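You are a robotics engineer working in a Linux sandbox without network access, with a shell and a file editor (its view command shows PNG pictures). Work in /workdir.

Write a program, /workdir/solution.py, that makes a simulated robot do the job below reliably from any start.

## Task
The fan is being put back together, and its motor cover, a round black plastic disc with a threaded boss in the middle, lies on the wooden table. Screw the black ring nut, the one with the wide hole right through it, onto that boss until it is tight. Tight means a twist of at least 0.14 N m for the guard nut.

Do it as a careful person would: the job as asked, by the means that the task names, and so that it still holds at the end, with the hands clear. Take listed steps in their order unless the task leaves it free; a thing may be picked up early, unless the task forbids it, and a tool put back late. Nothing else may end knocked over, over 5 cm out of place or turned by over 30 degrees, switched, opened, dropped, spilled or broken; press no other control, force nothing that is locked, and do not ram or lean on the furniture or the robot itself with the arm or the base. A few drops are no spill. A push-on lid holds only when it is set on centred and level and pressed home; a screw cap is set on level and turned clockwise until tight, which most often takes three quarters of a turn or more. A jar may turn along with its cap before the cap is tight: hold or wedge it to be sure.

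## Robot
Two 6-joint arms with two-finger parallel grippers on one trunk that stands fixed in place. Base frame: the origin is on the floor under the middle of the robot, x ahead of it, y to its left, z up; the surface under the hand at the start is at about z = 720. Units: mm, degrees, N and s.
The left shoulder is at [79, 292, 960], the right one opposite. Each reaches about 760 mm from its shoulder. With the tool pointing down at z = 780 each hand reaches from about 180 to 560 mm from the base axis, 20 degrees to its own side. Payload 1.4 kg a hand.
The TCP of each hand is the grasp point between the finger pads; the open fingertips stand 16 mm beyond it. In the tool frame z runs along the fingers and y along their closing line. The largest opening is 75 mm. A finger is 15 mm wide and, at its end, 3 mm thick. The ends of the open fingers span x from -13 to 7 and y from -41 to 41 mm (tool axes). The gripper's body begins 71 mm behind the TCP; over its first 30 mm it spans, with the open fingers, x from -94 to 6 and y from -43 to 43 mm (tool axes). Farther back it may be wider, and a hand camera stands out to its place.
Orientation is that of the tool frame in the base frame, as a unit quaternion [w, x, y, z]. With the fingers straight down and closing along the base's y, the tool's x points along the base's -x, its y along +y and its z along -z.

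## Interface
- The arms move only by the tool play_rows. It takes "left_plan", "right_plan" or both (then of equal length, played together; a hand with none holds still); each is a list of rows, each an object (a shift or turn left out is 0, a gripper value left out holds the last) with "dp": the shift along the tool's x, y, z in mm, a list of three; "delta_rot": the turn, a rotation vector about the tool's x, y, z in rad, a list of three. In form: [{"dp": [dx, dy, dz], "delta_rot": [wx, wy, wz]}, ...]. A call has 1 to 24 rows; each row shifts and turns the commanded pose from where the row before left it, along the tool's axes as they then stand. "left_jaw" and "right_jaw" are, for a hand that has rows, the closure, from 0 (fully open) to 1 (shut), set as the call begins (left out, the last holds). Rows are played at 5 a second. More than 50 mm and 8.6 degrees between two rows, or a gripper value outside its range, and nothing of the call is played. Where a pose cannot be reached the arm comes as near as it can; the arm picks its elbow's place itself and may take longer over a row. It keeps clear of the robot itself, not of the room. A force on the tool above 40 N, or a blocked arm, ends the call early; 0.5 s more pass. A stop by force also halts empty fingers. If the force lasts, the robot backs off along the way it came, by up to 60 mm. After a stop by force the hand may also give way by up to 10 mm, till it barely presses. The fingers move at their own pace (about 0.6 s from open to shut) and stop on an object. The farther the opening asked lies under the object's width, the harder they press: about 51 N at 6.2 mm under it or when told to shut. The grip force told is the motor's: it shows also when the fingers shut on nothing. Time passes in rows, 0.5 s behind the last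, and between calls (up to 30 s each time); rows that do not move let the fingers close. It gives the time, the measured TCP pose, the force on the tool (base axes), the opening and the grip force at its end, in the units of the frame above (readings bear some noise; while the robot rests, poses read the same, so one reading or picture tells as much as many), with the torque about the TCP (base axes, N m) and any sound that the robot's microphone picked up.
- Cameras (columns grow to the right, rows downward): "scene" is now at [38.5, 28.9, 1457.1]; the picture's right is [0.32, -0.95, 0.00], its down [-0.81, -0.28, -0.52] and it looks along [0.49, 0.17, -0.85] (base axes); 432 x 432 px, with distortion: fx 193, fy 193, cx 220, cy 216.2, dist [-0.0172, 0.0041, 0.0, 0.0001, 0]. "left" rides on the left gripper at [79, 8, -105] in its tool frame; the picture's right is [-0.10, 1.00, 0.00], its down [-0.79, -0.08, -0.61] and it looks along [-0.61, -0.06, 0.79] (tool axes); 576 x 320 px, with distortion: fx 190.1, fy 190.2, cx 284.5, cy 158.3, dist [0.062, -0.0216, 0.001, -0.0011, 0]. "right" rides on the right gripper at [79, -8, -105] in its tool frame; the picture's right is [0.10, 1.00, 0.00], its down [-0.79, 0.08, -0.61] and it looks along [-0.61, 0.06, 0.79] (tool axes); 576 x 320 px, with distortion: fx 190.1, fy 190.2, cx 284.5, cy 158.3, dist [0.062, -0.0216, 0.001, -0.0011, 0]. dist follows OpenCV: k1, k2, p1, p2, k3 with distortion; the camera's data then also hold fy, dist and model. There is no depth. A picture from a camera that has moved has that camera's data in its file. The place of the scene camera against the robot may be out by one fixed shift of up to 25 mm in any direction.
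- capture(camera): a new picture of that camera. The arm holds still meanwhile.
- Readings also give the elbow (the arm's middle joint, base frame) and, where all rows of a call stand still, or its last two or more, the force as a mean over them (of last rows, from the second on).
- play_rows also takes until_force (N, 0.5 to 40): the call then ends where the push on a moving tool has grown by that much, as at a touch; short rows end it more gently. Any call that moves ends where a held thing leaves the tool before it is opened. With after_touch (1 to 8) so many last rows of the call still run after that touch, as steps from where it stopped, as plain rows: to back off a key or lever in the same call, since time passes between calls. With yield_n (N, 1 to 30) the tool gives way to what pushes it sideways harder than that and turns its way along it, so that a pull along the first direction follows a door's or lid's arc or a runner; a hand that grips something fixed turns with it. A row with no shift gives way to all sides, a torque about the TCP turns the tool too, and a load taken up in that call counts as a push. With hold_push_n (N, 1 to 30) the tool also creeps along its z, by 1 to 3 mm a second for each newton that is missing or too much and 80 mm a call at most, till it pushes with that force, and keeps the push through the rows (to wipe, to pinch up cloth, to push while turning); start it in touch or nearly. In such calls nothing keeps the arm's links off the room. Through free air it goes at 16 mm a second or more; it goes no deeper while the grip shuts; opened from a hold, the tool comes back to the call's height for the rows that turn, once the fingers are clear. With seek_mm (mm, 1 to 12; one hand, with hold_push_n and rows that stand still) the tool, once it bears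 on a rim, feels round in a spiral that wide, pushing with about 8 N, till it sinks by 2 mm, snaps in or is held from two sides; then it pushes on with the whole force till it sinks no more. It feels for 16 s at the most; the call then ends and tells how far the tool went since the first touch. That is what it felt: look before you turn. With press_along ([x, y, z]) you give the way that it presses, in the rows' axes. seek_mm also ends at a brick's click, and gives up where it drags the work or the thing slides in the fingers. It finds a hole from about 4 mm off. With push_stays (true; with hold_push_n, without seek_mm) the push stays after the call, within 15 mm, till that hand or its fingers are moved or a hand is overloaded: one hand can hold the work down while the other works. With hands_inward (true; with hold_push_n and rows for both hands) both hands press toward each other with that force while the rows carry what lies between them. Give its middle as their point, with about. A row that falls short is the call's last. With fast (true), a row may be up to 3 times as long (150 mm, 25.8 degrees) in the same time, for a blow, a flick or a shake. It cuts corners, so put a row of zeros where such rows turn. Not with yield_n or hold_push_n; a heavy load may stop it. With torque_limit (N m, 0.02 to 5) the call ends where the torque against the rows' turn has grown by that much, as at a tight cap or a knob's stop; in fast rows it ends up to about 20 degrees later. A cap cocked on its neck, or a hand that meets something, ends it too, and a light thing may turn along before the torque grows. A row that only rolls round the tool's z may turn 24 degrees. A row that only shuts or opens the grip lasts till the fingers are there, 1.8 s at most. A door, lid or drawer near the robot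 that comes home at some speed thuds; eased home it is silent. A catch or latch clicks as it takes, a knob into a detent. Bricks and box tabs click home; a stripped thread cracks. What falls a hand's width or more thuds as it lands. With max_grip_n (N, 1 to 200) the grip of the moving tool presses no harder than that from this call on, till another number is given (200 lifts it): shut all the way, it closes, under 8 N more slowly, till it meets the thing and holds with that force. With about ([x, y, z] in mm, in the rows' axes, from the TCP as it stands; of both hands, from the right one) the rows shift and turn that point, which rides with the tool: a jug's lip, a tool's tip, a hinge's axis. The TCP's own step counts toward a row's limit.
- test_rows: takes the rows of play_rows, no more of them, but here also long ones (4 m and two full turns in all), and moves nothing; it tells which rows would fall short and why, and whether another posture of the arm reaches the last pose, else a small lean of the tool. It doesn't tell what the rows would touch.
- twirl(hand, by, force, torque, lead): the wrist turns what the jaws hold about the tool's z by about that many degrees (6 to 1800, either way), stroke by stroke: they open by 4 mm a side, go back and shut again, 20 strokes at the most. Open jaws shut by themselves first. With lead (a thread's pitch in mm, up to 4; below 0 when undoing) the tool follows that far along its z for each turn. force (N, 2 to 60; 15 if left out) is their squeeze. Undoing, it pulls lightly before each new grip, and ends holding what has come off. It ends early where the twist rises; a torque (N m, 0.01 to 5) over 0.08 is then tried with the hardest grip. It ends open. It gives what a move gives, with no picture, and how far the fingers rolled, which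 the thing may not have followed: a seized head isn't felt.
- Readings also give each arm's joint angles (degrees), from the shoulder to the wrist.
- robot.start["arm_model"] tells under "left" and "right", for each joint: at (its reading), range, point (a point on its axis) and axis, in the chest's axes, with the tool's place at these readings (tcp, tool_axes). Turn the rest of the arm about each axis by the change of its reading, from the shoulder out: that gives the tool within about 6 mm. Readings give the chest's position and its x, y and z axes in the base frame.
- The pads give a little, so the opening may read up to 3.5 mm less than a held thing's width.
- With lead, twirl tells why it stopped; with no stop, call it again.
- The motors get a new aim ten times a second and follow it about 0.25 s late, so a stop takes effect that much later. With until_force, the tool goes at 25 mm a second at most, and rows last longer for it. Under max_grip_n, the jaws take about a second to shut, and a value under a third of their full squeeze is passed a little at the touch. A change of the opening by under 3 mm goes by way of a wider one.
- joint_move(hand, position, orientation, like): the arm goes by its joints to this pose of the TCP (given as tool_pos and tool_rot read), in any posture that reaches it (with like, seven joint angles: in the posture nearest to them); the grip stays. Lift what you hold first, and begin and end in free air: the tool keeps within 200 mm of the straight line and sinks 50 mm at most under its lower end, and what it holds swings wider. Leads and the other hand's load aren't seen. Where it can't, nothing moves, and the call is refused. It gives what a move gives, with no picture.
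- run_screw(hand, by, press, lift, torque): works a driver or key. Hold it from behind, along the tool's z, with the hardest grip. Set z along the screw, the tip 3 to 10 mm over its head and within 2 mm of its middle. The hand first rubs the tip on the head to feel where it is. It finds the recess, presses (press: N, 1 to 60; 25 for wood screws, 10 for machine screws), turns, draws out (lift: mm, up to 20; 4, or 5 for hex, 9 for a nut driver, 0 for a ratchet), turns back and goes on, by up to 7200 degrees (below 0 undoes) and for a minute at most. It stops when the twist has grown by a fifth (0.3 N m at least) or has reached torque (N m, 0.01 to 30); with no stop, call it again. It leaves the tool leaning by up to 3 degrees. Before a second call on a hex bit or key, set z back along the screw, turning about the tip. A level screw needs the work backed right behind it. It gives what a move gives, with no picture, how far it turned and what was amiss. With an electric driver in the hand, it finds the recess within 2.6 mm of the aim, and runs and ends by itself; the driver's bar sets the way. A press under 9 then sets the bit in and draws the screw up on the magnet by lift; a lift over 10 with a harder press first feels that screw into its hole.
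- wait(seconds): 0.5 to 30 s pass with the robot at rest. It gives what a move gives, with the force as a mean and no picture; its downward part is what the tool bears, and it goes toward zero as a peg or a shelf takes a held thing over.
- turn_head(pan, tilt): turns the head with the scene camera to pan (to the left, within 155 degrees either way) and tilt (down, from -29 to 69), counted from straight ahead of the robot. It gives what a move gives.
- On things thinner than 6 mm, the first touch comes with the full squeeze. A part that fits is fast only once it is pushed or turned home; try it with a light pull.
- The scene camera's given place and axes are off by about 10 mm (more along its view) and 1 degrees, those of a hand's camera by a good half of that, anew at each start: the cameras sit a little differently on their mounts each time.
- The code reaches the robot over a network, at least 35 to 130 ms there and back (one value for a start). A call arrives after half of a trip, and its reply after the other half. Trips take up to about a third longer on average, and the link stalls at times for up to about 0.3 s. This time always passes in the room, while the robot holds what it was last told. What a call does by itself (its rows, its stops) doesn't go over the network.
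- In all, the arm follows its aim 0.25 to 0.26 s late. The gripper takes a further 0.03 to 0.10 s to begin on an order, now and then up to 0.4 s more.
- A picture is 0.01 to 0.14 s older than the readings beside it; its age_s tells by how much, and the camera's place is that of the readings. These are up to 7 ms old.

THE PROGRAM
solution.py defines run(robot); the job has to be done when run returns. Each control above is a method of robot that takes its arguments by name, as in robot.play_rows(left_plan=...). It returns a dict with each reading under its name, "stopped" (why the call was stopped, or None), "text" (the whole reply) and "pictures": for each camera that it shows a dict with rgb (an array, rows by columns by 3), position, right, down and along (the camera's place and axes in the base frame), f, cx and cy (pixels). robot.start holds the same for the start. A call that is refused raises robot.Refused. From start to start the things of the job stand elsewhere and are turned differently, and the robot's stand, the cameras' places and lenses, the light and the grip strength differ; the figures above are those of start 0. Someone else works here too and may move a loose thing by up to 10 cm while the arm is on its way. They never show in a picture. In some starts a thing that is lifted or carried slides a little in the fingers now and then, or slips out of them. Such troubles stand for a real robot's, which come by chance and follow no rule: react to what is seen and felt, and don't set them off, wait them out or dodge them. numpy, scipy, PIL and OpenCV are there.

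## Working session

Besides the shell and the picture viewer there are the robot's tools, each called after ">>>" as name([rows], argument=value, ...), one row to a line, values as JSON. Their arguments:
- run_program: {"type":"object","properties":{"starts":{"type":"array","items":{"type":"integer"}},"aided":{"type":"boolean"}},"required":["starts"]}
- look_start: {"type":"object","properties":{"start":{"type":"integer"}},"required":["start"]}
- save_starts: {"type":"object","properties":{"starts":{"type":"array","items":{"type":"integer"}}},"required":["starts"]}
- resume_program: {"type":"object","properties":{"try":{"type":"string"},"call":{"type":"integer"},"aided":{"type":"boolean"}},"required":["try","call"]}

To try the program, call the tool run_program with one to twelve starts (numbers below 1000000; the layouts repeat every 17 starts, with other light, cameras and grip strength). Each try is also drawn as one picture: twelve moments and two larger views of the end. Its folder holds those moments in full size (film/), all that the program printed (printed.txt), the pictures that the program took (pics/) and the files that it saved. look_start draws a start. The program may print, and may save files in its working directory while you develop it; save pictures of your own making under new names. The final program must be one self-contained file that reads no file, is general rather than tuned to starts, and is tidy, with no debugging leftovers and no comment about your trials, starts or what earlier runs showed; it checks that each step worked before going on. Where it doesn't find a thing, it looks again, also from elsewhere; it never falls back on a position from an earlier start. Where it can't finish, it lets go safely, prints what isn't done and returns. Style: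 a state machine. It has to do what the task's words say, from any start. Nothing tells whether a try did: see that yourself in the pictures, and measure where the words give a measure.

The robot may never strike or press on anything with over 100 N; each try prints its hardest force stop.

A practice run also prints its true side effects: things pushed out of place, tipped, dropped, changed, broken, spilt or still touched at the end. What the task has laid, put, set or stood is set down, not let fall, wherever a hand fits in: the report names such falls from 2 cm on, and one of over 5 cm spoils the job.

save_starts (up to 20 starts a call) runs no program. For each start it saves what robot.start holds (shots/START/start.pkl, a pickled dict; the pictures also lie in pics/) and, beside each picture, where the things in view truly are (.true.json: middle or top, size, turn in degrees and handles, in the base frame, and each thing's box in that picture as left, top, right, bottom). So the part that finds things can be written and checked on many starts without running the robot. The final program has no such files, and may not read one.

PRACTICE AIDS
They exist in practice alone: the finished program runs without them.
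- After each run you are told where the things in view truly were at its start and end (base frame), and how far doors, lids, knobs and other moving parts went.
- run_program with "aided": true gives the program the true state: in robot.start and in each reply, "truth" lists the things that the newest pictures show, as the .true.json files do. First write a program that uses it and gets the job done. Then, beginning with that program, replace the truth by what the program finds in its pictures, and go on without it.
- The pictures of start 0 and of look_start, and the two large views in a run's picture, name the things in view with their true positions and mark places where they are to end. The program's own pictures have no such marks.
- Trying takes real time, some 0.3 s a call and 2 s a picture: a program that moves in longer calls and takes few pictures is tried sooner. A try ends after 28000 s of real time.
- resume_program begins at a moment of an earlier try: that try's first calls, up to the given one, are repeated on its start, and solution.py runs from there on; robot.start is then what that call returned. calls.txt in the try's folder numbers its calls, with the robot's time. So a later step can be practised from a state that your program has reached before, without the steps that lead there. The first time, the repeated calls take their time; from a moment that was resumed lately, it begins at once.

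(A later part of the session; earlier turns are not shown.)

View /tmp/n.png

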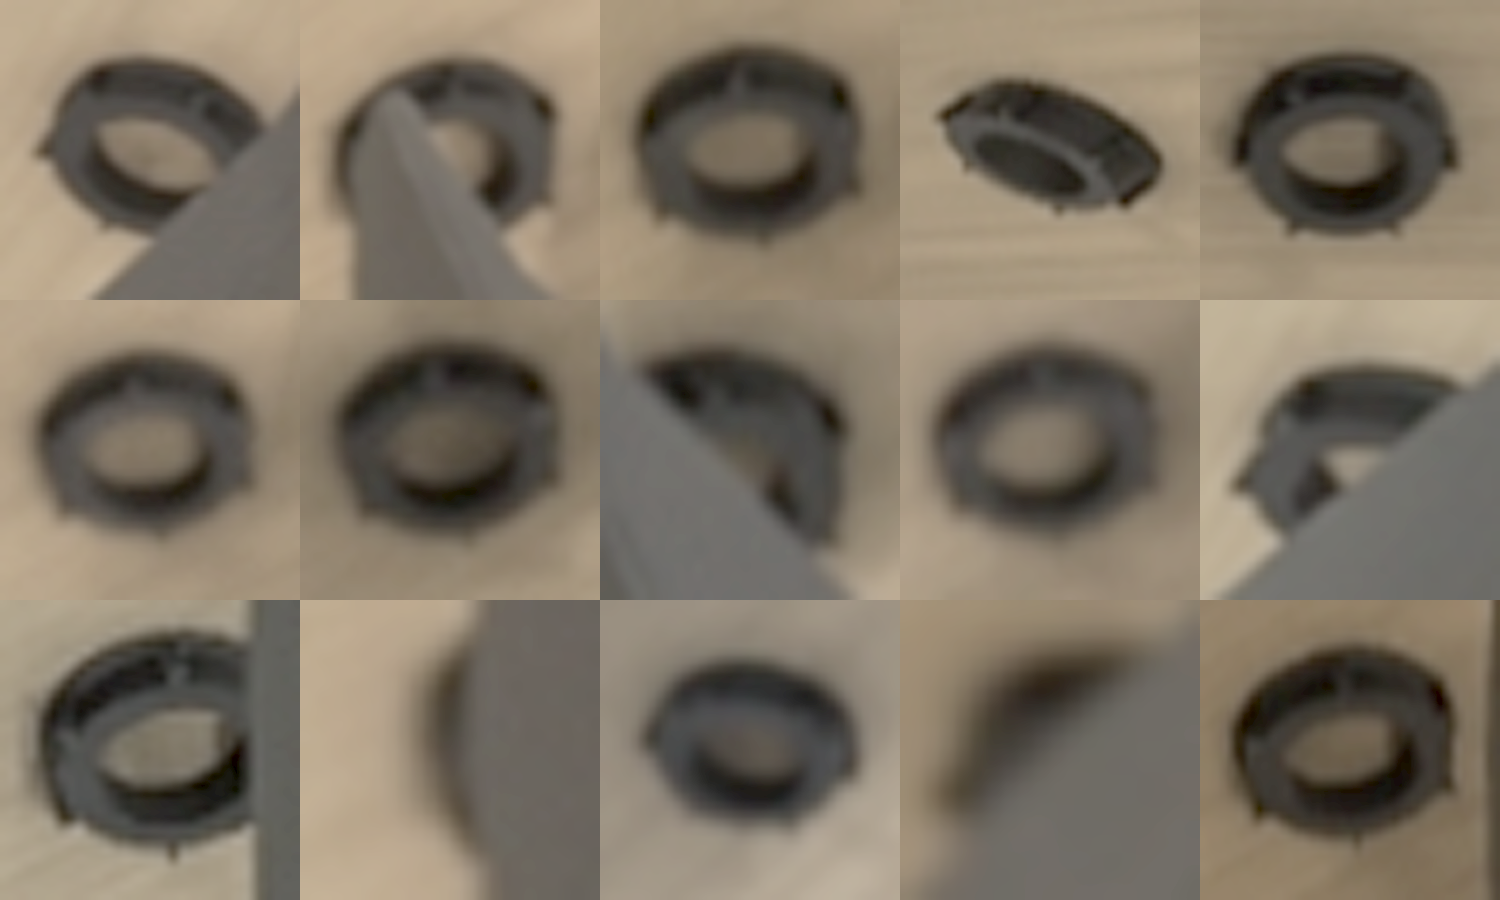

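View /tmp/c.png

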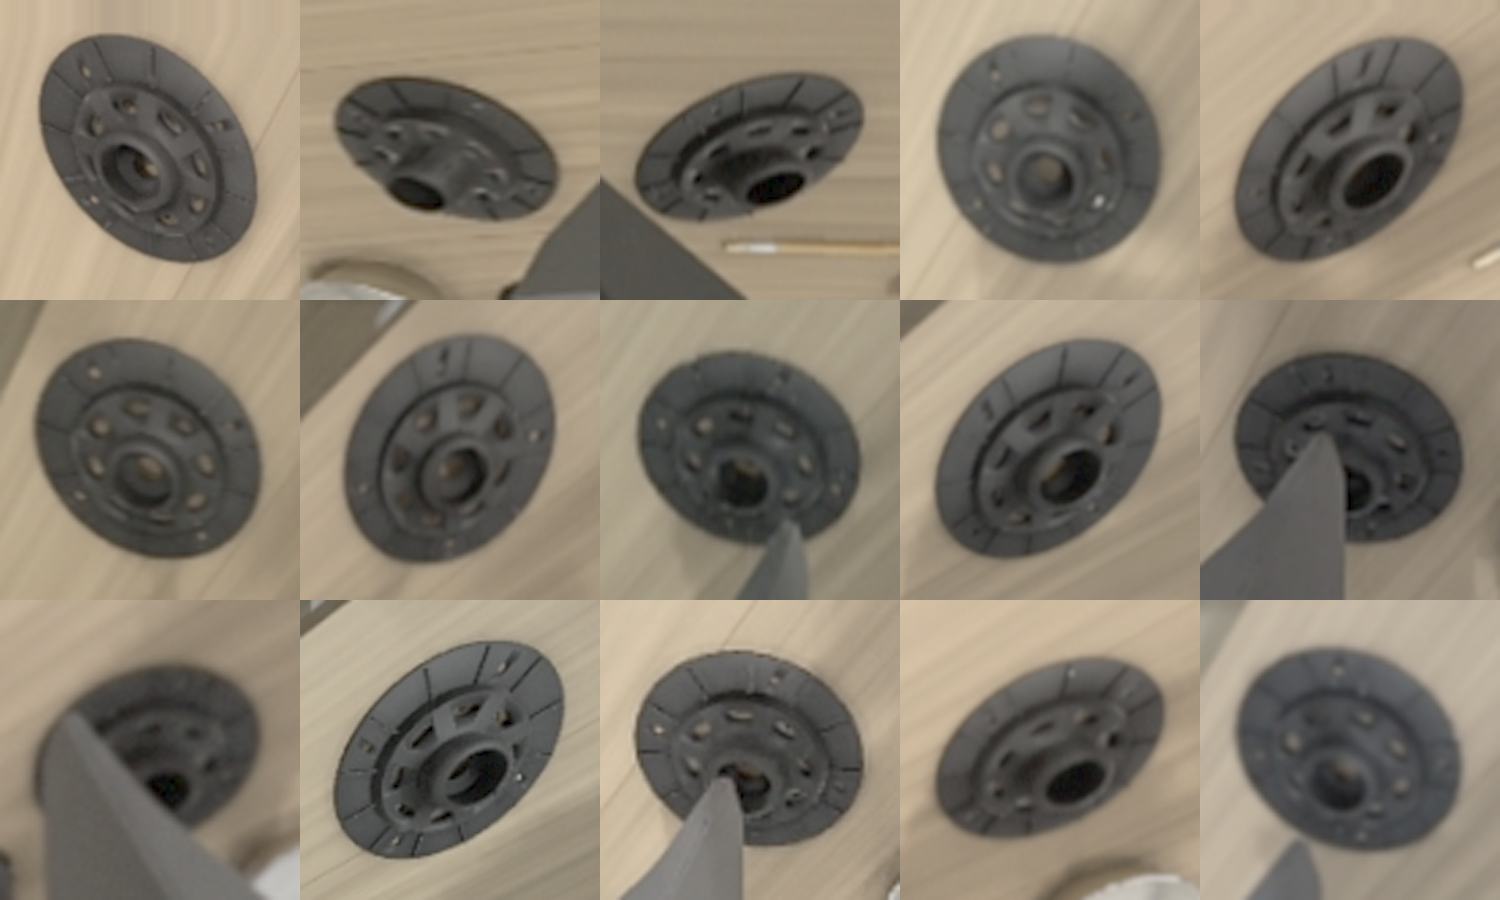

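```bash
mkdir -p /workdir/dev; cd /workdir; cat > dev/lib0.py <<'EOF'
import numpy as np, pickle, cv2
from scipy.spatial.transform import Rotation as Rot
np.set_printoptions(precision=2, suppress=True, linewidth=170)
def q2R(q): return Rot.from_quat([q[1],q[2],q[3],q[0]]).as_matrix()
def Rz(d): return Rot.from_euler('z',d,degrees=True).as_matrix()
DOWN=np.diag([-1.,1,-1])
class Ex:
    def __init__(s,robot):
        s.r=robot; s.last=robot.start; s.log=[]; s.truth={}
        s.cmd={h:s.pose(h) for h in ('left','right')}
        s.note(robot.start,'start')
    def pose(s,h): return np.array(s.last[h+'_tool_pos'],float),q2R(s.last[h+'_tool_rot'])
    def note(s,o,tag):
        for t in o.get('truth',[]) or []: s.truth[t['name']]=t
        if 'right_tool_pos' in o: s.last=o
        s.log.append((tag,{k:v for k,v in o.items()},{h:(p.copy(),R.copy()) for h,(p,R) in s.cmd.items()}))
        return o
    def show(s,h,tag=''):
        p,R=s.pose(h); o=s.last
        print(tag,'t',o['time_s'],h,p,'err',p-s.cmd[h][0],'rerr',np.degrees(Rot.from_matrix(R@s.cmd[h][1].T).as_rotvec()),'F',o[h+'_force'],'T',o[h+'_torque'],'w',o[h+'_width'],o[h+'_grip_force'],'j',o[h+'_joint angles'],'stop',o['stopped'])
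    def go(s,h,p,R,step=40,rstep=8,still=1,tag='go',**kw):
        p0,R0=s.cmd[h]; p=np.array(p,float)
        rv=Rot.from_matrix(R0.T@R).as_rotvec()
        n=max(1,int(np.ceil(max(np.linalg.norm(p-p0)/step,np.degrees(np.linalg.norm(rv))/rstep))))
        rows=[];Rc=R0
        for i in range(n):
            rows.append({'dp':(Rc.T@(p-p0)/n).tolist(),'delta_rot':(rv/n).tolist()}); Rc=Rc@Rot.from_rotvec(rv/n).as_matrix()
        rows+=[{'dp':[0,0,0]}]*still
        s.cmd[h]=(p,R)
        for i in range(0,len(rows),24):
            o=s.note(s.r.play_rows(**{h+'_plan':rows[i:i+24]},**kw),tag)
            if o['stopped']: break
        s.show(h,tag); return o
    def cap(s,c,tag='cap'): return s.note(s.r.capture(camera=c),tag)
    def save(s): pickle.dump(s.log,open('log.pkl','wb'))
EOF
cat dev/lib0.py > solution.py; cat >> solution.py <<'EOF'
def run(robot):
    print(type(robot.start.get('truth')), robot.start.get('truth'))
    e=Ex(robot)
    try:
        n=np.array(e.truth['guard nut']['centre']); c=np.array(e.truth['motor cover']['centre'])
        o=e.go('left',[300,330,960],DOWN); print(o['text']); print(o.keys(), o['pictures'].keys())
        o=e.cap('scene'); print(o['text']); print(o.keys())
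        for z in (880,820,780,760):
            e.go('right',[n[0],n[1],z],Rz(15)@DOWN); e.cap('right')
        e.go('right',[n[0],n[1],760],Rz(15)@DOWN)
        e.go('right',[n[0],n[1],760],Rz(15)@DOWN)
        for yaw in (75,-45):
            e.go('right',[n[0],n[1],770],Rz(yaw)@DOWN); e.cap('right')
        e.go('right',[n[0],n[1],860],Rz(15)@DOWN)
        for j in (0.2,0.5,0.8,1.0,0.0):
            e.go('right',[n[0],n[1],860],Rz(15)@DOWN,right_jaw=j,still=4); e.cap('right')
        for z in (860,820,790):
            e.go('right',[c[0],c[1],z],Rz(45)@DOWN); e.cap('right')
        for yaw in (90,135,90,45,0,-45):
            e.go('right',[c[0],c[1],790],Rz(yaw)@DOWN); e.cap('right')
        e.cap('scene')
        e.go('right',[c[0],c[1],860],Rz(0)@DOWN)
    finally: e.save()
EOF
```

```text
(no output)
```

>>> run_program(starts=[0], aided=true)

```text
start 0: the program ran to its end; ended at 47 s after 47 calls; force stops 0; side effects: none; picture: runs/002_start0/film.png
truly, at the start (base frame, mm): motor cover middle [328.0, -1.0, 736.0], turned -25.0 degrees; spinner nut middle [445.0, 262.0, 733.0], turned -45.0 degrees; steel parts dish middle [502.0, 177.0, 733.0], turned -45.0 degrees; grease brush middle [307.0, 307.0, 724.0], turned -45.0 degrees; guard nut middle [530.0, -35.0, 728.0], turned -45.0 degrees; small oil cup middle [262.0, 403.0, 734.0], turned -45.0 degrees; right table drawer middle [608.0, -166.0, 611.0], slid to 0.0 (shut 0.0, open 300.0); rim ring clip middle [325.0, 515.0, 727.0], turned to 80.0 degrees (shut 0.0, open 80.0)
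truly, at the end (base frame, mm): motor cover middle [328.0, -1.0, 736.0], turned -25.0 degrees; grease brush middle [307.0, 307.0, 724.0], turned -45.0 degrees; small oil cup middle [262.0, 403.0, 734.0], turned -45.0 degrees; spinner nut middle [445.0, 262.0, 733.0], turned -45.0 degrees; rim ring clip middle [325.0, 515.0, 727.0], turned to 80.0 degrees (shut 0.0, open 80.0); guard nut middle [530.0, -35.0, 728.0], turned -45.0 degrees; steel parts dish middle [502.0, 177.0, 733.0], turned -45.0 degrees
truly, parts that move: right table drawer slides from 0 (shut) to 300 (open) mm: 0 at the start, 0 to 0 on the way, 0 at the end; rim ring clip turns from 0 (shut) to 80 (open) degrees: 80 at the start, 80 to 80 on the way, 80 at the end; left table drawer slides from 0 (shut) to 300 (open) mm: 0 at the start, 0 to 0 on the way, 0 at the end
go t 23.4 right [464.  -96.3 889.7] err [-66.  -61.3  29.7] rerr [ 0.54 -0.62 -7.09] F [-1.0, -1.3, 0.8] T [-0.01, 0.03, -0.01] w 14.8 0.1 j [25.1, 56.4, 0.0, 41.7, 81.1, 89.8, 17.1] stop None
go t 25.2 right [464.  -96.3 889.6] err [-66.  -61.3  29.6] rerr [ 0.54 -0.62 -6.98] F [-1.0, -0.8, 1.1] T [0.01, -0.02, -0.05] w 0.1 39.3 j [25.1, 56.4, 0.0, 41.7, 81.1, 89.8, 17.1] stop None
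go t 27.5 right [464.  -96.4 889.5] err [-66.  -61.4  29.5] rerr [ 0.54 -0.62 -6.85] F [-1.8, -1.0, -0.3] T [-0.03, -0.01, -0.01] w 75.0 0.1 j [25.1, 56.4, 0.0, 41.7, 81.1, 89.8, 16.9] stop None
go t 29.6 right [266.5 -37.6 883.5] err [-61.5 -36.6  23.5] rerr [-0.22  0.53 -6.83] F [3.2, 3.4, 0.0] T [-0.05, -0.01, -0.03] w 75.0 0.0 j [50.1, 26.4, 0.0, 94.3, 59.8, 89.7, 11.9] stop None
go t 30.7 right [268.3 -34.4 850.9] err [-59.7 -33.4  30.9] rerr [ 1.   -0.33 -6.83] F [0.4, -1.2, 2.0] T [0.04, 0.03, 0.0] w 75.0 0.0 j [50.2, 28.2, 0.0, 99.1, 51.7, 89.7, 12.0] stop None
go t 31.8 right [267.8 -34.8 819.5] err [-60.2 -33.8  29.5] rerr [ 0.81 -0.16 -6.83] F [0.1, 0.3, 2.1] T [-0.02, 0.06, -0.01] w 75.0 0.0 j [50.2, 31.4, 0.0, 102.1, 45.7, 89.7, 12.0] stop None
go t 33.9 right [268.2 -37.6 813.8] err [-59.8 -36.6  23.8] rerr [ 0.16  0.16 -6.89] F [1.7, 3.9, -0.1] T [0.0, 0.02, 0.0] w 75.0 0.1 j [55.0, 31.4, 0.0, 103.7, 44.9, 89.7, -28.1] stop None
go t 36.0 right [267.5 -38.6 812.8] err [-60.5 -37.6  22.8] rerr [-0.23  0.34 -6.95] F [2.9, 2.2, 0.0] T [-0.01, 0.01, -0.02] w 75.0 0.0 j [58.6, 26.9, 0.0, 111.2, 42.2, 89.8, -69.5] stop None
go t 38.0 right [265.9 -37.3 817.2] err [-62.1 -36.3  27.2] rerr [ 0.49 -0.16 -6.  ] F [-4.4, -5.8, 0.6] T [0.07, 0.05, 0.05] w 75.0 0.1 j [55.5, 30.4, 0.0, 104.4, 44.8, 89.9, -28.5] stop None
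go t 40.1 right [267.2 -36.1 817.1] err [-60.8 -35.1  27.1] rerr [ 0.75 -0.31 -6.21] F [0.4, 0.0, 2.0] T [-0.05, -0.04, 0.03] w 75.0 0.0 j [50.3, 31.4, 0.0, 102.7, 45.1, 89.9, 11.5] stop None
go t 42.2 right [266.1 -36.5 812.9] err [-61.9 -35.5  22.9] rerr [-0.23  0.34 -6.07] F [1.9, 4.2, -0.5] T [-0.01, 0.03, 0.05] w 75.0 0.0 j [45.9, 29.3, 0.0, 107.4, 43.6, 89.9, 52.1] stop None
go t 44.3 right [265.1 -37.3 812.6] err [-62.9 -36.3  22.6] rerr [-0.23  0.34 -6.08] F [2.0, 2.4, -0.1] T [-0.01, 0.04, 0.03] w 75.0 0.1 j [44.4, 23.4, 0.0, 116.8, 40.2, 89.9, 95.5] stop None
go t 46.5 right [267.1 -39.7 882.3] err [-60.9 -38.7  22.3] rerr [ 0.    0.34 -7.  ] F [-0.1, -1.5, -1.8] T [0.0, -0.04, -0.01] w 75.0 0.1 j [45.4, 22.2, 0.0, 100.5, 57.4, 89.8, 52.4] stop None
```

```bash
cd /workdir; ls runs/002_start0 runs/002_start0/pics; head -c 7000 runs/002_start0/printed.txt | tail -c 5600; head -5 runs/002_start0/calls.txt | cut -c1-300
```

```text
runs/002_start0:
calls.txt
film
film.png
log.pkl
pics
printed.txt
solution.py

runs/002_start0/pics:
000_left.json
000_left.png
000_right.json
000_right.png
000_scene.json
000_scene.png
002_scene.json
002_scene.png
004_right.json
004_right.png
006_right.json
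006_right.png
008_right.json
008_right.png
010_right.json
010_right.png
015_right.json
015_right.png
018_right.json
018_right.png
021_right.json
021_right.png
024_right.json
024_right.png
026_right.json
026_right.png
028_right.json
028_right.png
031_right.json
031_right.png
033_right.json
033_right.png
035_right.json
035_right.png
037_right.json
037_right.png
040_right.json
040_right.png
042_right.json
042_right.png
044_right.json
044_right.png
047_right.json
047_right.png
049_right.json
049_right.png
051_right.json
051_right.png
052_scene.json
052_scene.png
 j [-6.1, 3.3, 0.0, 106.1, 70.3, 90.5, -5.8] stop None
time_s: 1.8
left_tool_pos: [301.2, 332.1, 958.2]
left_tool_rot: [0.002, -0.002, 1.0, 0.004]
left_force: [2.4, -0.9, 0.4]
left_torque: [0.05, -0.08, 0.05]
left_width: 74.9
left_grip_force: 0.0
left_joint angles: [-6.1, 3.3, 0.0, 106.1, 70.3, 90.5, -5.8]
left_elbow: [95.3, 306.2, 1223.7]
right_tool_pos: [382.8, -169.0, 942.2]
right_tool_rot: [0.001, 0.0, 1.0, 0.004]
right_force: [0.4, -0.2, -0.5]
right_torque: [0.03, 0.02, -0.01]
right_width: 74.9
right_grip_force: 0.1
right_joint angles: [19.5, 26.2, 0.0, 80.8, 72.7, 89.6, 19.4]
right_elbow: [187.9, -258.1, 1196.0]
left joints allow a turn about the tool's z of: [120.0, -130.0]
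chest position: [0.1, -0.1, 960.0]
chest axes: [[1.0, 0.0, 0.0], [0.0, 1.0, 0.0], [0.0, 0.0, 1.0]]
head pan, tilt: [18.9, 58.5]
dict_keys(['stopped', 'text', 'time_s', 'left_tool_pos', 'left_tool_rot', 'left_force', 'left_torque', 'left_width', 'left_grip_force', 'left_joint angles', 'left_elbow', 'right_tool_pos', 'right_tool_rot', 'right_force', 'right_torque', 'right_width', 'right_grip_force', 'right_joint angles', 'right_elbow', "left joints allow a turn about the tool's z of", 'chest position', 'chest axes', 'head pan, tilt', 'truth', 'pictures']) dict_keys([])
taken
dict_keys(['stopped', 'text', 'taken', 'truth', 'pictures'])
go t 3.3 right [467.1 -94.6 907.9] err [-62.9 -59.6  27.9] rerr [ 0.73 -1.18 -7.09] F [-12.1, -4.9, -3.1] T [0.12, -0.14, -0.01] w 74.9 0.0 j [25.1, 58.4, 0.0, 33.8, 86.5, 89.9, 17.2] stop None
go t 4.6 right [462.  -96.9 839.8] err [-68.  -61.9  19.8] rerr [-0.22  0.78 -7.09] F [3.5, 1.5, -1.0] T [0.0, 0.06, 0.0] w 74.9 0.0 j [25.1, 58.0, 0.0, 50.4, 72.4, 89.8, 17.2] stop None
go t 5.6 right [467.5 -93.7 813.8] err [-62.5 -58.7  33.8] rerr [ 0.83 -1.05 -7.09] F [2.1, 0.4, 1.3] T [-0.04, 0.05, 0.0] w 74.9 0.1 j [25.1, 58.3, 0.0, 55.4, 65.0, 89.8, 17.2] stop None
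go t 6.7 right [466.3 -94.3 793.3] err [-63.7 -59.3  33.3] rerr [ 0.69 -0.83 -6.98] F [0.7, -0.1, 1.0] T [-0.04, 0.03, -0.04] w 74.9 0.1 j [25.2, 59.7, 0.0, 57.7, 61.7, 89.8, 17.2] stop None
go t 7.8 right [466.2 -94.3 793.3] err [-63.8 -59.3  33.3] rerr [ 0.69 -0.83 -6.98] F [0.0, -0.4, 1.6] T [-0.03, 0.02, 0.0] w 74.9 0.0 j [25.2, 59.7, 0.0, 57.7, 61.7, 89.8, 17.2] stop None
go t 8.8 right [466.2 -94.3 793.2] err [-63.8 -59.3  33.2] rerr [ 0.67 -0.72 -6.98] F [0.8, -0.4, 1.9] T [-0.03, 0.02, -0.03] w 74.9 0.1 j [25.2, 59.7, 0.0, 57.7, 61.7, 89.8, 17.2] stop None
go t 11.2 right [463.1 -97.1 789.9] err [-66.9 -62.1  19.9] rerr [-0.1   0.5  -7.17] F [6.2, 3.6, -0.9] T [-0.03, 0.01, -0.03] w 74.9 0.1 j [30.0, 58.4, 0.0, 61.1, 61.1, 89.7, -37.8] stop None
go t 15.3 right [459.8 -93.9 791.1] err [-70.2 -58.9  21.1] rerr [-0.1   0.66 -6.03] F [-3.7, -0.1, -0.9] T [0.03, -0.04, 0.02] w 74.9 0.1 j [21.8, 52.1, 0.0, 72.8, 55.8, 89.8, 72.8] stop None
go t 17.8 right [464.9 -96.1 890.1] err [-65.1 -61.1  30.1] rerr [ 0.7  -0.95 -7.32] F [-4.6, -3.0, -0.1] T [-0.03, -0.05, -0.05] w 74.9 0.1 j [25.0, 56.0, 0.0, 42.3, 80.5, 89.8, 17.3] stop None
go t 19.6 right [463.9 -96.7 889.7] err [-66.1 -61.7  29.7] rerr [ 0.53 -0.51 -7.2 ] F [-6.4, -3.3, -2.0] T [0.0, -0.05, -0.03] w 59.8 0.1 j [25.0, 56.4, 0.0, 41.8, 81.1, 89.8, 17.2] stop None
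go t 21.5 right [463.9 -96.4 889.7] err [-66.1 -61.4  29.7] rerr [ 0.54 -0.62 -7.09] F [-4.3, -2.9, -0.3] T [-0.05, -0.07, -0.03] w 38.2 0.0 j [25.1, 56.4, 0.0, 41.8, 81.1, 89.8, 17.2] stop None
go t 23.4 right [464.  -96.3 889.7] err [-66.  -61.3  29.7] rerr [ 0.54 -0.62 -7.09] F [-1.0, -1.3, 0.8] T [-0.01, 0.03, -0.01] w 14.8 0.1 j [25.1, 56.4, 0.0, 41.7, 81.1, 89.8, 17.1] stop None
go t 25.2 right [464.  -96.3 889.6] err [-66.  -61.3  29.6] rerr [ 0.54 -0.62 -6.98] F [-1.0, -0.8, 1.1] T [0.01, -0.02, -0.05] w 0.1 39.3 j [25.1, 56.4, 0.0, 41.7, 81.1, 89.8, 17.1] stop None
go t 27.5 right [464.  -96.4 889.5] err [-66.  -61.4  29.5] rerr [ 0.54 -0.62 -6.85] F [-1.8, -1.0, -0.3] T [-0.03, -0.01, -0.01] w 75.0 0.1 j [25.1, 56.4, 0.0, 41.7, 81.1, 89.8, 16.9] stop None
go t 29.6 right [266.5 -37.6 883.5] err [-61.5 -36.6  23.5] rerr [-0.22  0.53 -6.83] F [3.2, 3.4, 0.0] T [-0.05, -0.01, -0.03] w 75.0 0.0 j [50.1, 26.4, 0.0, 94.3, 59.8, 89.7, 11.9] stop None
go t 30.7 right [268.3 -34.4 850.9] err [-59.7 -33.4  30.9] rerr [ 1.   -0.33 -6.83] F [0.4, -1.2, 2.0] T [0.04, 0.03, 0.0] w 75.0 0.0 j [50.2, 28.2, 0.0, 99.1, 51.7, 89.7, 12.0] stop None
go t 31.8 right [267.8 -34.8 819.5] err [-60.2 -33.8  29.5] rerr [ 0.81 -0.16 -6.83] F [0.1, 0.3, 2.1] T [-0.02, 0.06, -0.01] w 75.0 0.0 j [50.2, 31.4, 0.0, 102.1, 45.7, 89.7, 12.0] stop None
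go t 33.9 right [268.2 -37.6 813.8] err [-59.8 -36.6  23.8] rerr [ 0.16  0.16 -6.89] F [1.7, 3.9, -0.1] T [0.0, 0.02, 0.0] w 75.0 0.1 j [55.0, 31.4, 0.0, 103.7, 44.9, 89.7, -28.1] stop None
go t 36.0 right [267.5 -38.6 812.8] err [-60.5 -37.6  22.8] rerr [-0.23  0.34 -6.95] F [2.9, 2.2, 0.0] T [-0.01, 0.01, -0.02] w 75.0 0.0 j [58.6, 26.9, 0.0, 111.2, 42.2, 89.8, -69.5] stop None
go t 38.0 right [265.9 -37.3 817.2] err [-62.1 -36.3  27.2] rerr [ 0.49 -0.16 -6.  ] F [-4.4, -5.8, 0.6] T [0.07, 0.05, 0.05] w 75.0 0.1 j [55.5, 30.4, 0.0, 104.4, 44.8, 89.9, -28.5] stop None
go t 40.1 right [267.2 -36.1 817.1] err [-60.8 -35.1  27.1] rerr [ 0.75 -0.31 -6.21] F [0.4, 0.0, 2.0] T [-0.05, -0.04, 0.03] w 75.0 0.0 j [50.3, 31.4, 0.0, 102.7, 45.1, 89.9, 11.5] stop None
go t 42.2 right [266.1 -36.5 812.9] err [-61.9 -35.5  22.9] rerr [-0.23  0.34 -6.07] F [1.9, 4.2, -0.5] T [-0.01, 0.03, 0.05] w 75.0 0.0 j [45.9, 29.3, 0.0, 107.4, 43.6, 89.9, 52.1] stop None
go t 44.3 right [265.1 -37.3 812.6] err [-62.91 1.8 s play_rows
2 1.9 s capture
3 3.3 s play_rows
4 3.4 s capture
5 4.6 s play_rows
```

View /workdir/runs/002_start0/film.png

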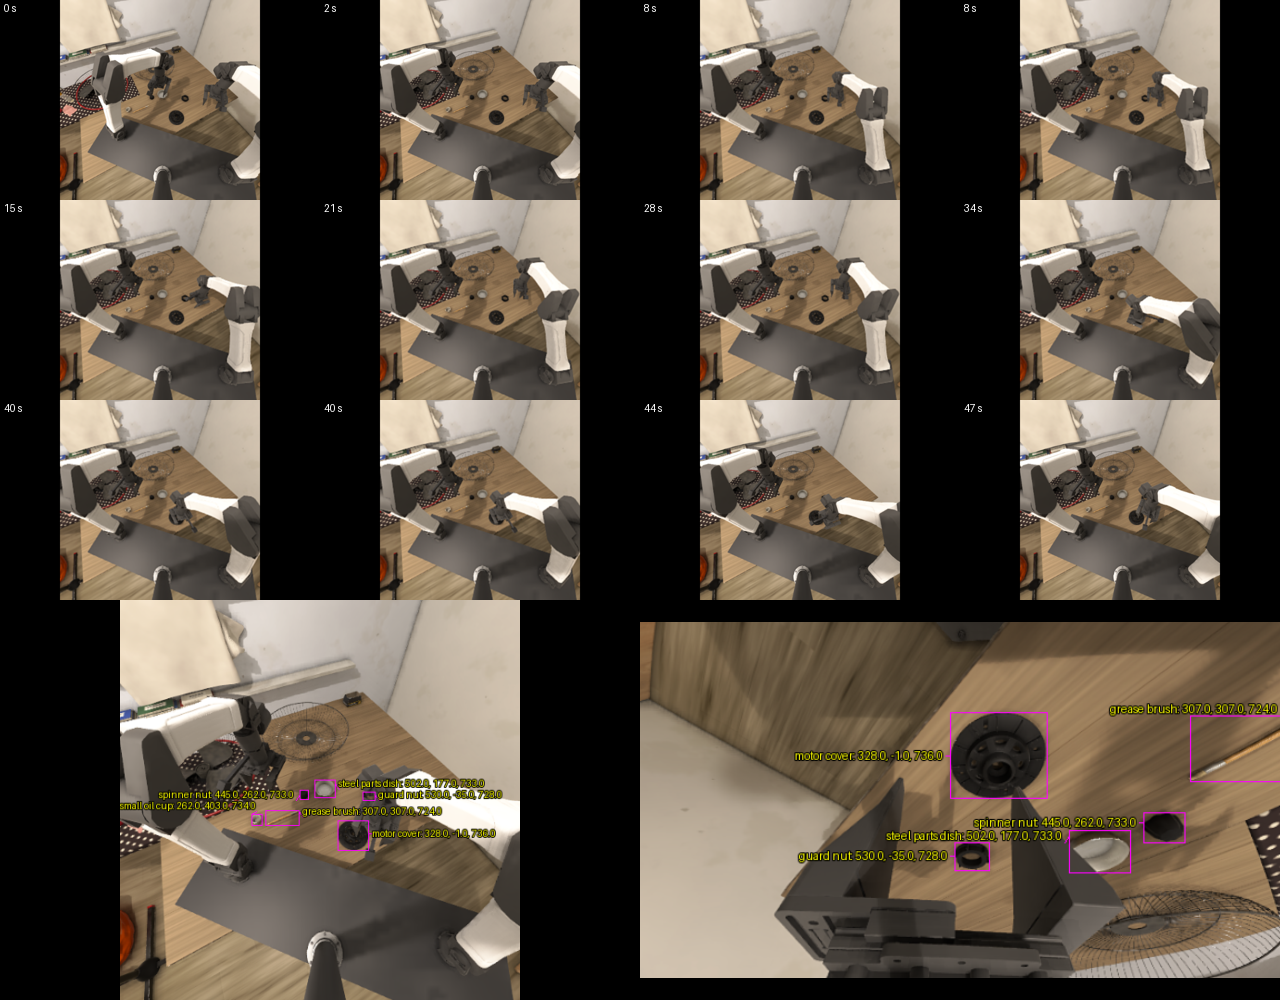

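```bash
cd /workdir; python3 -c "
import pickle
L=pickle.load(open('runs/002_start0/log.pkl','rb'))
print(L[3][1]['text']); print(L[3][1].keys())
"
```

```text
time_s: 3.3
left_tool_pos: [301.1, 332.0, 958.1]
left_tool_rot: [0.001, -0.002, 1.0, 0.004]
left_force: [3.3, 0.8, 1.1]
left_torque: [0.09, -0.03, 0.06]
left_width: 74.9
left_grip_force: 0.0
left_joint angles: [-6.1, 3.3, 0.0, 106.1, 70.4, 90.5, -5.8]
left_elbow: [95.3, 306.2, 1223.7]
right_tool_pos: [467.1, -94.6, 907.9]
right_tool_rot: [0.011, -0.069, 0.998, 0.005]
right_force: [-12.1, -4.9, -3.1]
right_torque: [0.12, -0.14, -0.01]
right_width: 74.9
right_grip_force: 0.0
right_joint angles: [25.1, 58.4, 0.0, 33.8, 86.5, 89.9, 17.2]
right_elbow: [282.2, -195.1, 1097.4]
right hand out of reach, approached as far as the arm can: row 4 (row 4: joint 4 at its end (1 is at the shoulder); short by 24.0 mm and 2.0 degrees)
right joints allow a turn about the tool's z of: [100.0, -140.0]
chest position: [0.1, -0.1, 960.0]
chest axes: [[1.0, 0.0, 0.0], [0.0, 1.0, 0.0], [0.0, 0.0, 1.0]]
head pan, tilt: [18.9, 58.5]
dict_keys(['stopped', 'text', 'time_s', 'left_tool_pos', 'left_tool_rot', 'left_force', 'left_torque', 'left_width', 'left_grip_force', 'left_joint angles', 'left_elbow', 'right_tool_pos', 'right_tool_rot', 'right_force', 'right_torque', 'right_width', 'right_grip_force', 'right_joint angles', 'right_elbow', 'right hand out of reach, approached as far as the arm can', "right joints allow a turn about the tool's z of", 'chest position', 'chest axes', 'head pan, tilt', 'truth', 'pictures'])
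```

```bash
cd /workdir; cat > dev/mont.py <<'EOF'
import sys,cv2,numpy as np,glob
# mont.py out cols scale gamma files...
out,cols,sc,g=sys.argv[1],int(sys.argv[2]),float(sys.argv[3]),float(sys.argv[4])
ims=[]
for f in sys.argv[5:]:
    im=cv2.imread(f); im=cv2.resize(im,None,fx=sc,fy=sc,interpolation=cv2.INTER_CUBIC if sc>1 else cv2.INTER_AREA)
    im=(255*(im/255.)**g).astype(np.uint8)
    cv2.putText(im,'/'.join(f.split('/')[-3::2]),(3,12),0,0.4,(0,255,255),1); ims.append(im)
H=max(i.shape[0] for i in ims);W=max(i.shape[1] for i in ims)
ims=[np.pad(i,((0,H-i.shape[0]),(0,W-i.shape[1]),(0,0))) for i in ims]
while len(ims)%cols: ims.append(ims[0]*0)
cv2.imwrite(out,np.vstack([np.hstack(ims[i:i+cols]) for i in range(0,len(ims),cols)]))
EOF
python3 dev/mont.py /tmp/m.png 3 1 0.7 runs/002_start0/pics/0{10,21,24,26,28,31,37,40,47}_right.png
```

```text
(no output)
```

View /tmp/m.png

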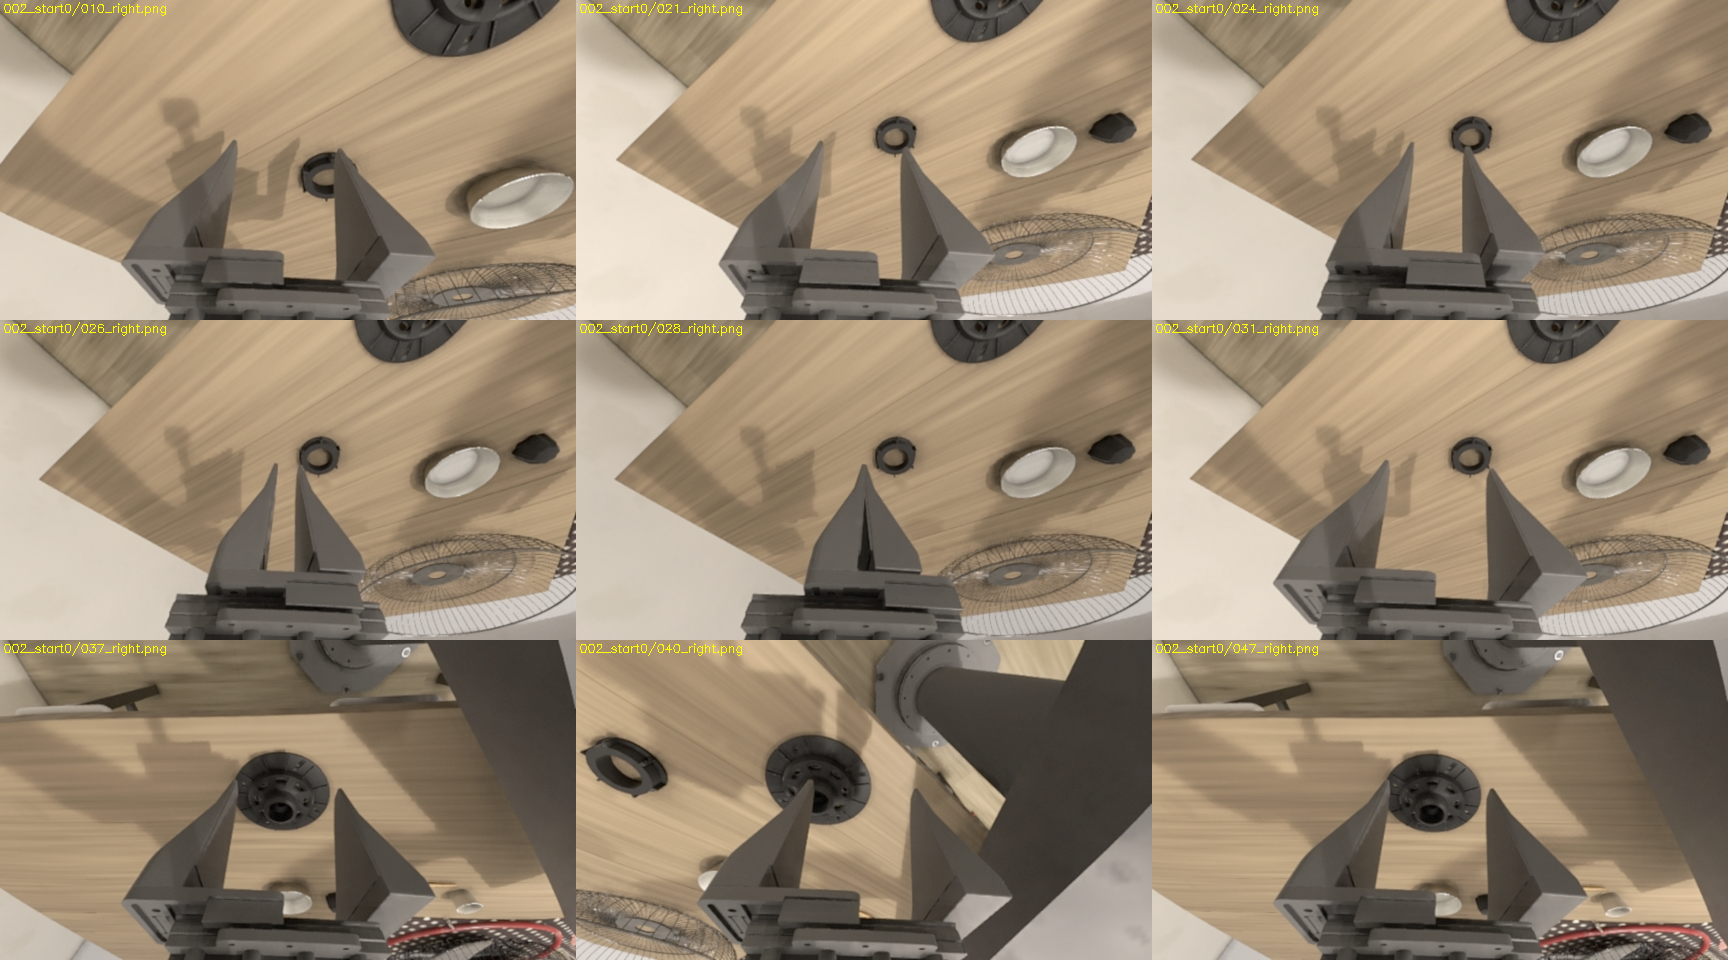

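```bash
cd /workdir; cat > dev/kin.py <<'EOF'
import numpy as np
from scipy.spatial.transform import Rotation as Rot
UP = np.array([0., 0., 1.])
def rot(v): return Rot.from_rotvec(v).as_matrix()
def unit(v): return np.asarray(v,float)/np.linalg.norm(v)
class Kin:
    USED=[0,1,3,4,5,6]
    def __init__(s,start,side):
        m=start['arm_model'][side]
        o=np.array(start['chest position'],float); A=np.array(start['chest axes'],float)
        s.at=np.radians(m['at'])[s.USED]; s.range=np.radians(m['range'])[s.USED]
        s.points=o+np.array(m['point'])[s.USED]@A; s.axes=np.array([unit(a) for a in np.array(m['axis'])[s.USED]@A])
        s.tcp=o+np.array(m['tcp'])@A; s.tool=Rot.from_matrix((np.array(m['tool_axes'])@A).T).as_matrix()
        s.base=s.points[0]
    def fk(s,q):
        R=np.eye(3);t=np.zeros(3);P=[];A=[]
        for p,a,T in zip(s.points,s.axes,rot(s.axes*(q-s.at)[:,None])):
            P.append(R@p+t);A.append(R@a)
            t=t+R@(p-T@p);R=R@T
        p=R@s.tcp+t;A=np.array(A)
        return p,R@s.tool,np.vstack([np.cross(A,p-np.array(P)).T,A.T])
    def ik(s,p,R,q=None):
        q=s.at.copy() if q is None else q.copy()
        W=np.array([1,1,1,200,200,200.])
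        for _ in range(40):
            pc,Rc,J=s.fk(q)
            e=np.r_[p-pc,Rot.from_matrix(R@Rc.T).as_rotvec()]*W
            if np.linalg.norm(e)<0.02: return q
            J=J*W[:,None]
            d=np.linalg.solve(J.T@J+25*np.eye(6),J.T@e)
            q=q+d*min(1,0.5/np.abs(d).max())
            q[2]=max(q[2],np.radians(16))
        return None
    def margin(s,q):
        return -99 if q is None else np.degrees(min((q-s.range[:,0]).min(),(s.range[:,1]-q).min()))
    def bearing(s,p): return np.degrees(np.arctan2(p[1]-s.base[1],p[0]-s.base[0]))
def att(yaw,tilt=0): return rot(UP*np.radians(yaw))@rot([0,-np.radians(tilt),0])@np.diag([-1.,1,-1])
EOF
python3 -c "
import sys;sys.path.insert(0,'dev')
from kin import *
import pickle
np.set_printoptions(precision=1,suppress=True,linewidth=170)
L=pickle.load(open('runs/002_start0/log.pkl','rb'))
k=Kin(L[0][1],'right')
for t,o,c in L[::6]:
    if 'time_s' in o:
        p,R,J=k.fk(np.radians(o['right_joint angles'])[k.USED]); print(p-o['right_tool_pos'])
for z in (735,760,800,850):
  for yaw,tilt in [(0,0),(45,0),(70,0),(90,0),(110,0),(0,10),(0,20),(45,20),(70,20),(0,30),(30,30),(0,40),(0,45)]:
    best=None
    for r in range(250,760,5):
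        p=k.base+[r,0,0];p[2]=z
        q=k.ik(p,att(yaw,tilt))
        if k.margin(q)>2 and q[2]>np.radians(30): best=r,np.degrees(q)
    print(z,yaw,tilt,best)
"
```

```text
[ 0.3  0.  -0. ]
[-0.4  0.1 -0.4]
[-0.1 -0.2  0. ]
[-0.2  0.2  0.5]
[-0.1 -0.3  0. ]
[-0.2 -0.1 -0. ]
[ 0.3 -0.4  0. ]
735 0 0 (485, array([-0. , 79.1, 32.6, 68.3, 90. ,  0. ]))
735 45 0 (495, array([  3.4,  77.8,  35.1,  67. ,  90. , -41.6]))
735 70 0 (510, array([  4.5,  77.6,  35.6,  66.8,  90. , -65.5]))
735 90 0 (525, array([  4.8,  77.7,  35.4,  66.9,  90. , -85.2]))
735 110 0 (540, array([   4.5,   77.6,   35.7,   66.8,   90. , -105.5]))
735 0 10 (525, array([-0. , 77.2, 35.5, 57.3, 90. ,  0. ]))
735 0 20 (570, array([-0. , 79.1, 32.4, 48.5, 90. ,  0. ]))
735 45 20 (555, array([ -1.2,  77. ,  36.2,  52.7,  75.7, -44.4]))
735 70 20 (540, array([ -1.6,  77.1,  35.7,  60.7,  71.1, -70.5]))
735 0 30 (610, array([-0. , 79.4, 34.2, 36.3, 90. ,  0. ]))
735 30 30 (600, array([ -2.3,  79.8,  32.9,  41.3,  74.5, -28.7]))
735 0 40 (650, array([-0. , 82.3, 32.4, 25.3, 90. ,  0. ]))
735 0 45 (665, array([-0. , 82. , 35.7, 17.3, 90. ,  0. ]))
760 0 0 (485, array([-0. , 77.2, 30.7, 72.1, 90. ,  0. ]))
760 45 0 (495, array([  3.4,  75.8,  33.4,  70.7,  90. , -41.6]))
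760 70 0 (510, array([  4.5,  75.6,  33.9,  70.5,  90. , -65.5]))
760 90 0 (525, array([  4.8,  75.7,  33.7,  70.6,  90. , -85.2]))
760 110 0 (540, array([   4.5,   75.6,   34. ,   70.4,   90. , -105.5]))
760 0 10 (525, array([-0. , 75.3, 33.5, 61.1, 90. ,  0. ]))
760 0 20 (570, array([-0. , 77.3, 30.3, 52.3, 90. ,  0. ]))
760 45 20 (555, array([ -1.2,  75.1,  34.4,  56.4,  75.7, -44.4]))
760 70 20 (540, array([ -1.6,  75.2,  33.7,  64.5,  71.1, -70.5]))
760 0 30 (610, array([-0. , 77.1, 33.1, 39.7, 90. ,  0. ]))
760 30 30 (600, array([ -2.3,  77.7,  31.5,  44.8,  74.5, -28.7]))
760 0 40 (650, array([-0. , 79.5, 32.4, 28.1, 90. ,  0. ]))
760 0 45 (665, array([-0. , 78.8, 36.4, 19.8, 90. ,  0. ]))
800 0 0 (480, array([-0. , 72.5, 31. , 76.5, 90. ,  0. ]))
800 45 0 (490, array([  3.4,  71.2,  33.7,  75.1,  90. , -41.6]))
800 70 0 (505, array([  4.5,  70.9,  34.1,  74.9,  90. , -65.5]))
800 90 0 (520, array([  4.8,  71. ,  34. ,  75. ,  90. , -85.2]))
800 110 0 (535, array([   4.5,   70.9,   34.3,   74.9,   90. , -105.5]))
800 0 10 (520, array([-0. , 70.9, 33.4, 65.7, 90. ,  0. ]))
800 0 20 (565, array([-0. , 72.6, 30.7, 56.7, 90. ,  0. ]))
800 45 20 (550, array([ -1.2,  70.5,  34.4,  61. ,  75.7, -44.4]))
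800 70 20 (535, array([ -1.6,  70.7,  33.5,  69.2,  71.1, -70.5]))
800 0 30 (605, array([-0. , 72. , 34.4, 43.6, 90. ,  0. ]))
800 30 30 (595, array([ -2.3,  72.6,  32.7,  48.7,  74.5, -28.7]))
800 0 40 (645, array([-0. , 73.4, 35.5, 31.1, 90. ,  0. ]))
800 0 45 (665, array([-0. , 75.3, 34.4, 25.3, 90. ,  0. ]))
850 0 0 (470, array([-0. , 67.2, 30.2, 82.6, 90. ,  0. ]))
850 45 0 (480, array([  3.5,  65.8,  32.9,  81.3,  90. , -41.5]))
850 70 0 (495, array([  4.6,  65.6,  33.3,  81.1,  90. , -65.4]))
850 90 0 (510, array([  4.9,  65.7,  33.1,  81.2,  90. , -85.1]))
850 110 0 (525, array([   4.6,   65.5,   33.5,   81. ,   90. , -105.4]))
850 0 10 (510, array([-0. , 65.8, 32.1, 72.1, 90. ,  0. ]))
850 0 20 (550, array([-0. , 64.1, 36.2, 59.8, 90. ,  0. ]))
850 45 20 (540, array([ -1.2,  65.3,  33.2,  67.3,  75.7, -44.4]))
850 70 20 (525, array([ -1.6,  65.7,  32.1,  75.7,  71.1, -70.5]))
850 0 30 (595, array([-0. , 65.9, 35. , 49.1, 90. ,  0. ]))
850 30 30 (585, array([ -2.4,  66.7,  32.9,  54.4,  74.5, -28.8]))
850 0 40 (640, array([-0. , 69.5, 32.1, 38.5, 90. ,  0. ]))
850 0 45 (660, array([-0. , 70.6, 32.4, 32. , 90. ,  0. ]))
```

```bash
cd /workdir; cat dev/kin.py dev/lib0.py > solution.py; cat >> solution.py <<'EOF'
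def run(robot):
    e=Ex(robot); k=Kin(robot.start,'right')
    try:
        n=np.array(e.truth['guard nut']['centre']); c=np.array(e.truth['motor cover']['centre'])
        e.go('left',[300,330,960],DOWN)
        b=k.bearing(c)
        e.go('right',[c[0],c[1],860],att(b,14)); e.cap('right','cover')
        for z,yaw,tilt,back in [(820,0,14,0),(790,0,14,0),(790,50,14,0),(790,100,14,0),(790,50,14,0),(790,0,14,0),(790,-50,14,0),(790,-100,14,0),(790,0,0,-30),(790,0,30,0),(780,0,45,50),(765,0,45,90),(860,0,0,-60)]:
            d=rot(UP*np.radians(b+yaw))@[back,0,0]
            e.go('right',[c[0]-d[0],c[1]-d[1],z],att(b+yaw,tilt),still=2); e.cap('right','cover')
        for z,yaw,tilt,back in [(840,15,25,40),(800,15,25,10),(770,15,25,0),(760,15,25,0),(760,45,25,0),(760,15,40,30),(790,15,25,0)]:
            d=rot(UP*np.radians(yaw))@[back,0,0]
            e.go('right',[n[0]-d[0],n[1]-d[1],z],att(yaw,tilt),still=2); e.cap('right','nut')
        e.go('right',[330,-60,850],att(0,0),still=2)
        e.go('left',[330,80,880],att(-90,45),still=2); e.cap('left','fingers')
        e.go('right',[330,-60,850],att(0,0),still=4,right_jaw=1.0); e.cap('left','fingers')
        e.go('left',[330,130,900],att(-90,55),still=2); e.cap('left','fingers')
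    finally: e.save()
EOF
```

```text
(no output)
```

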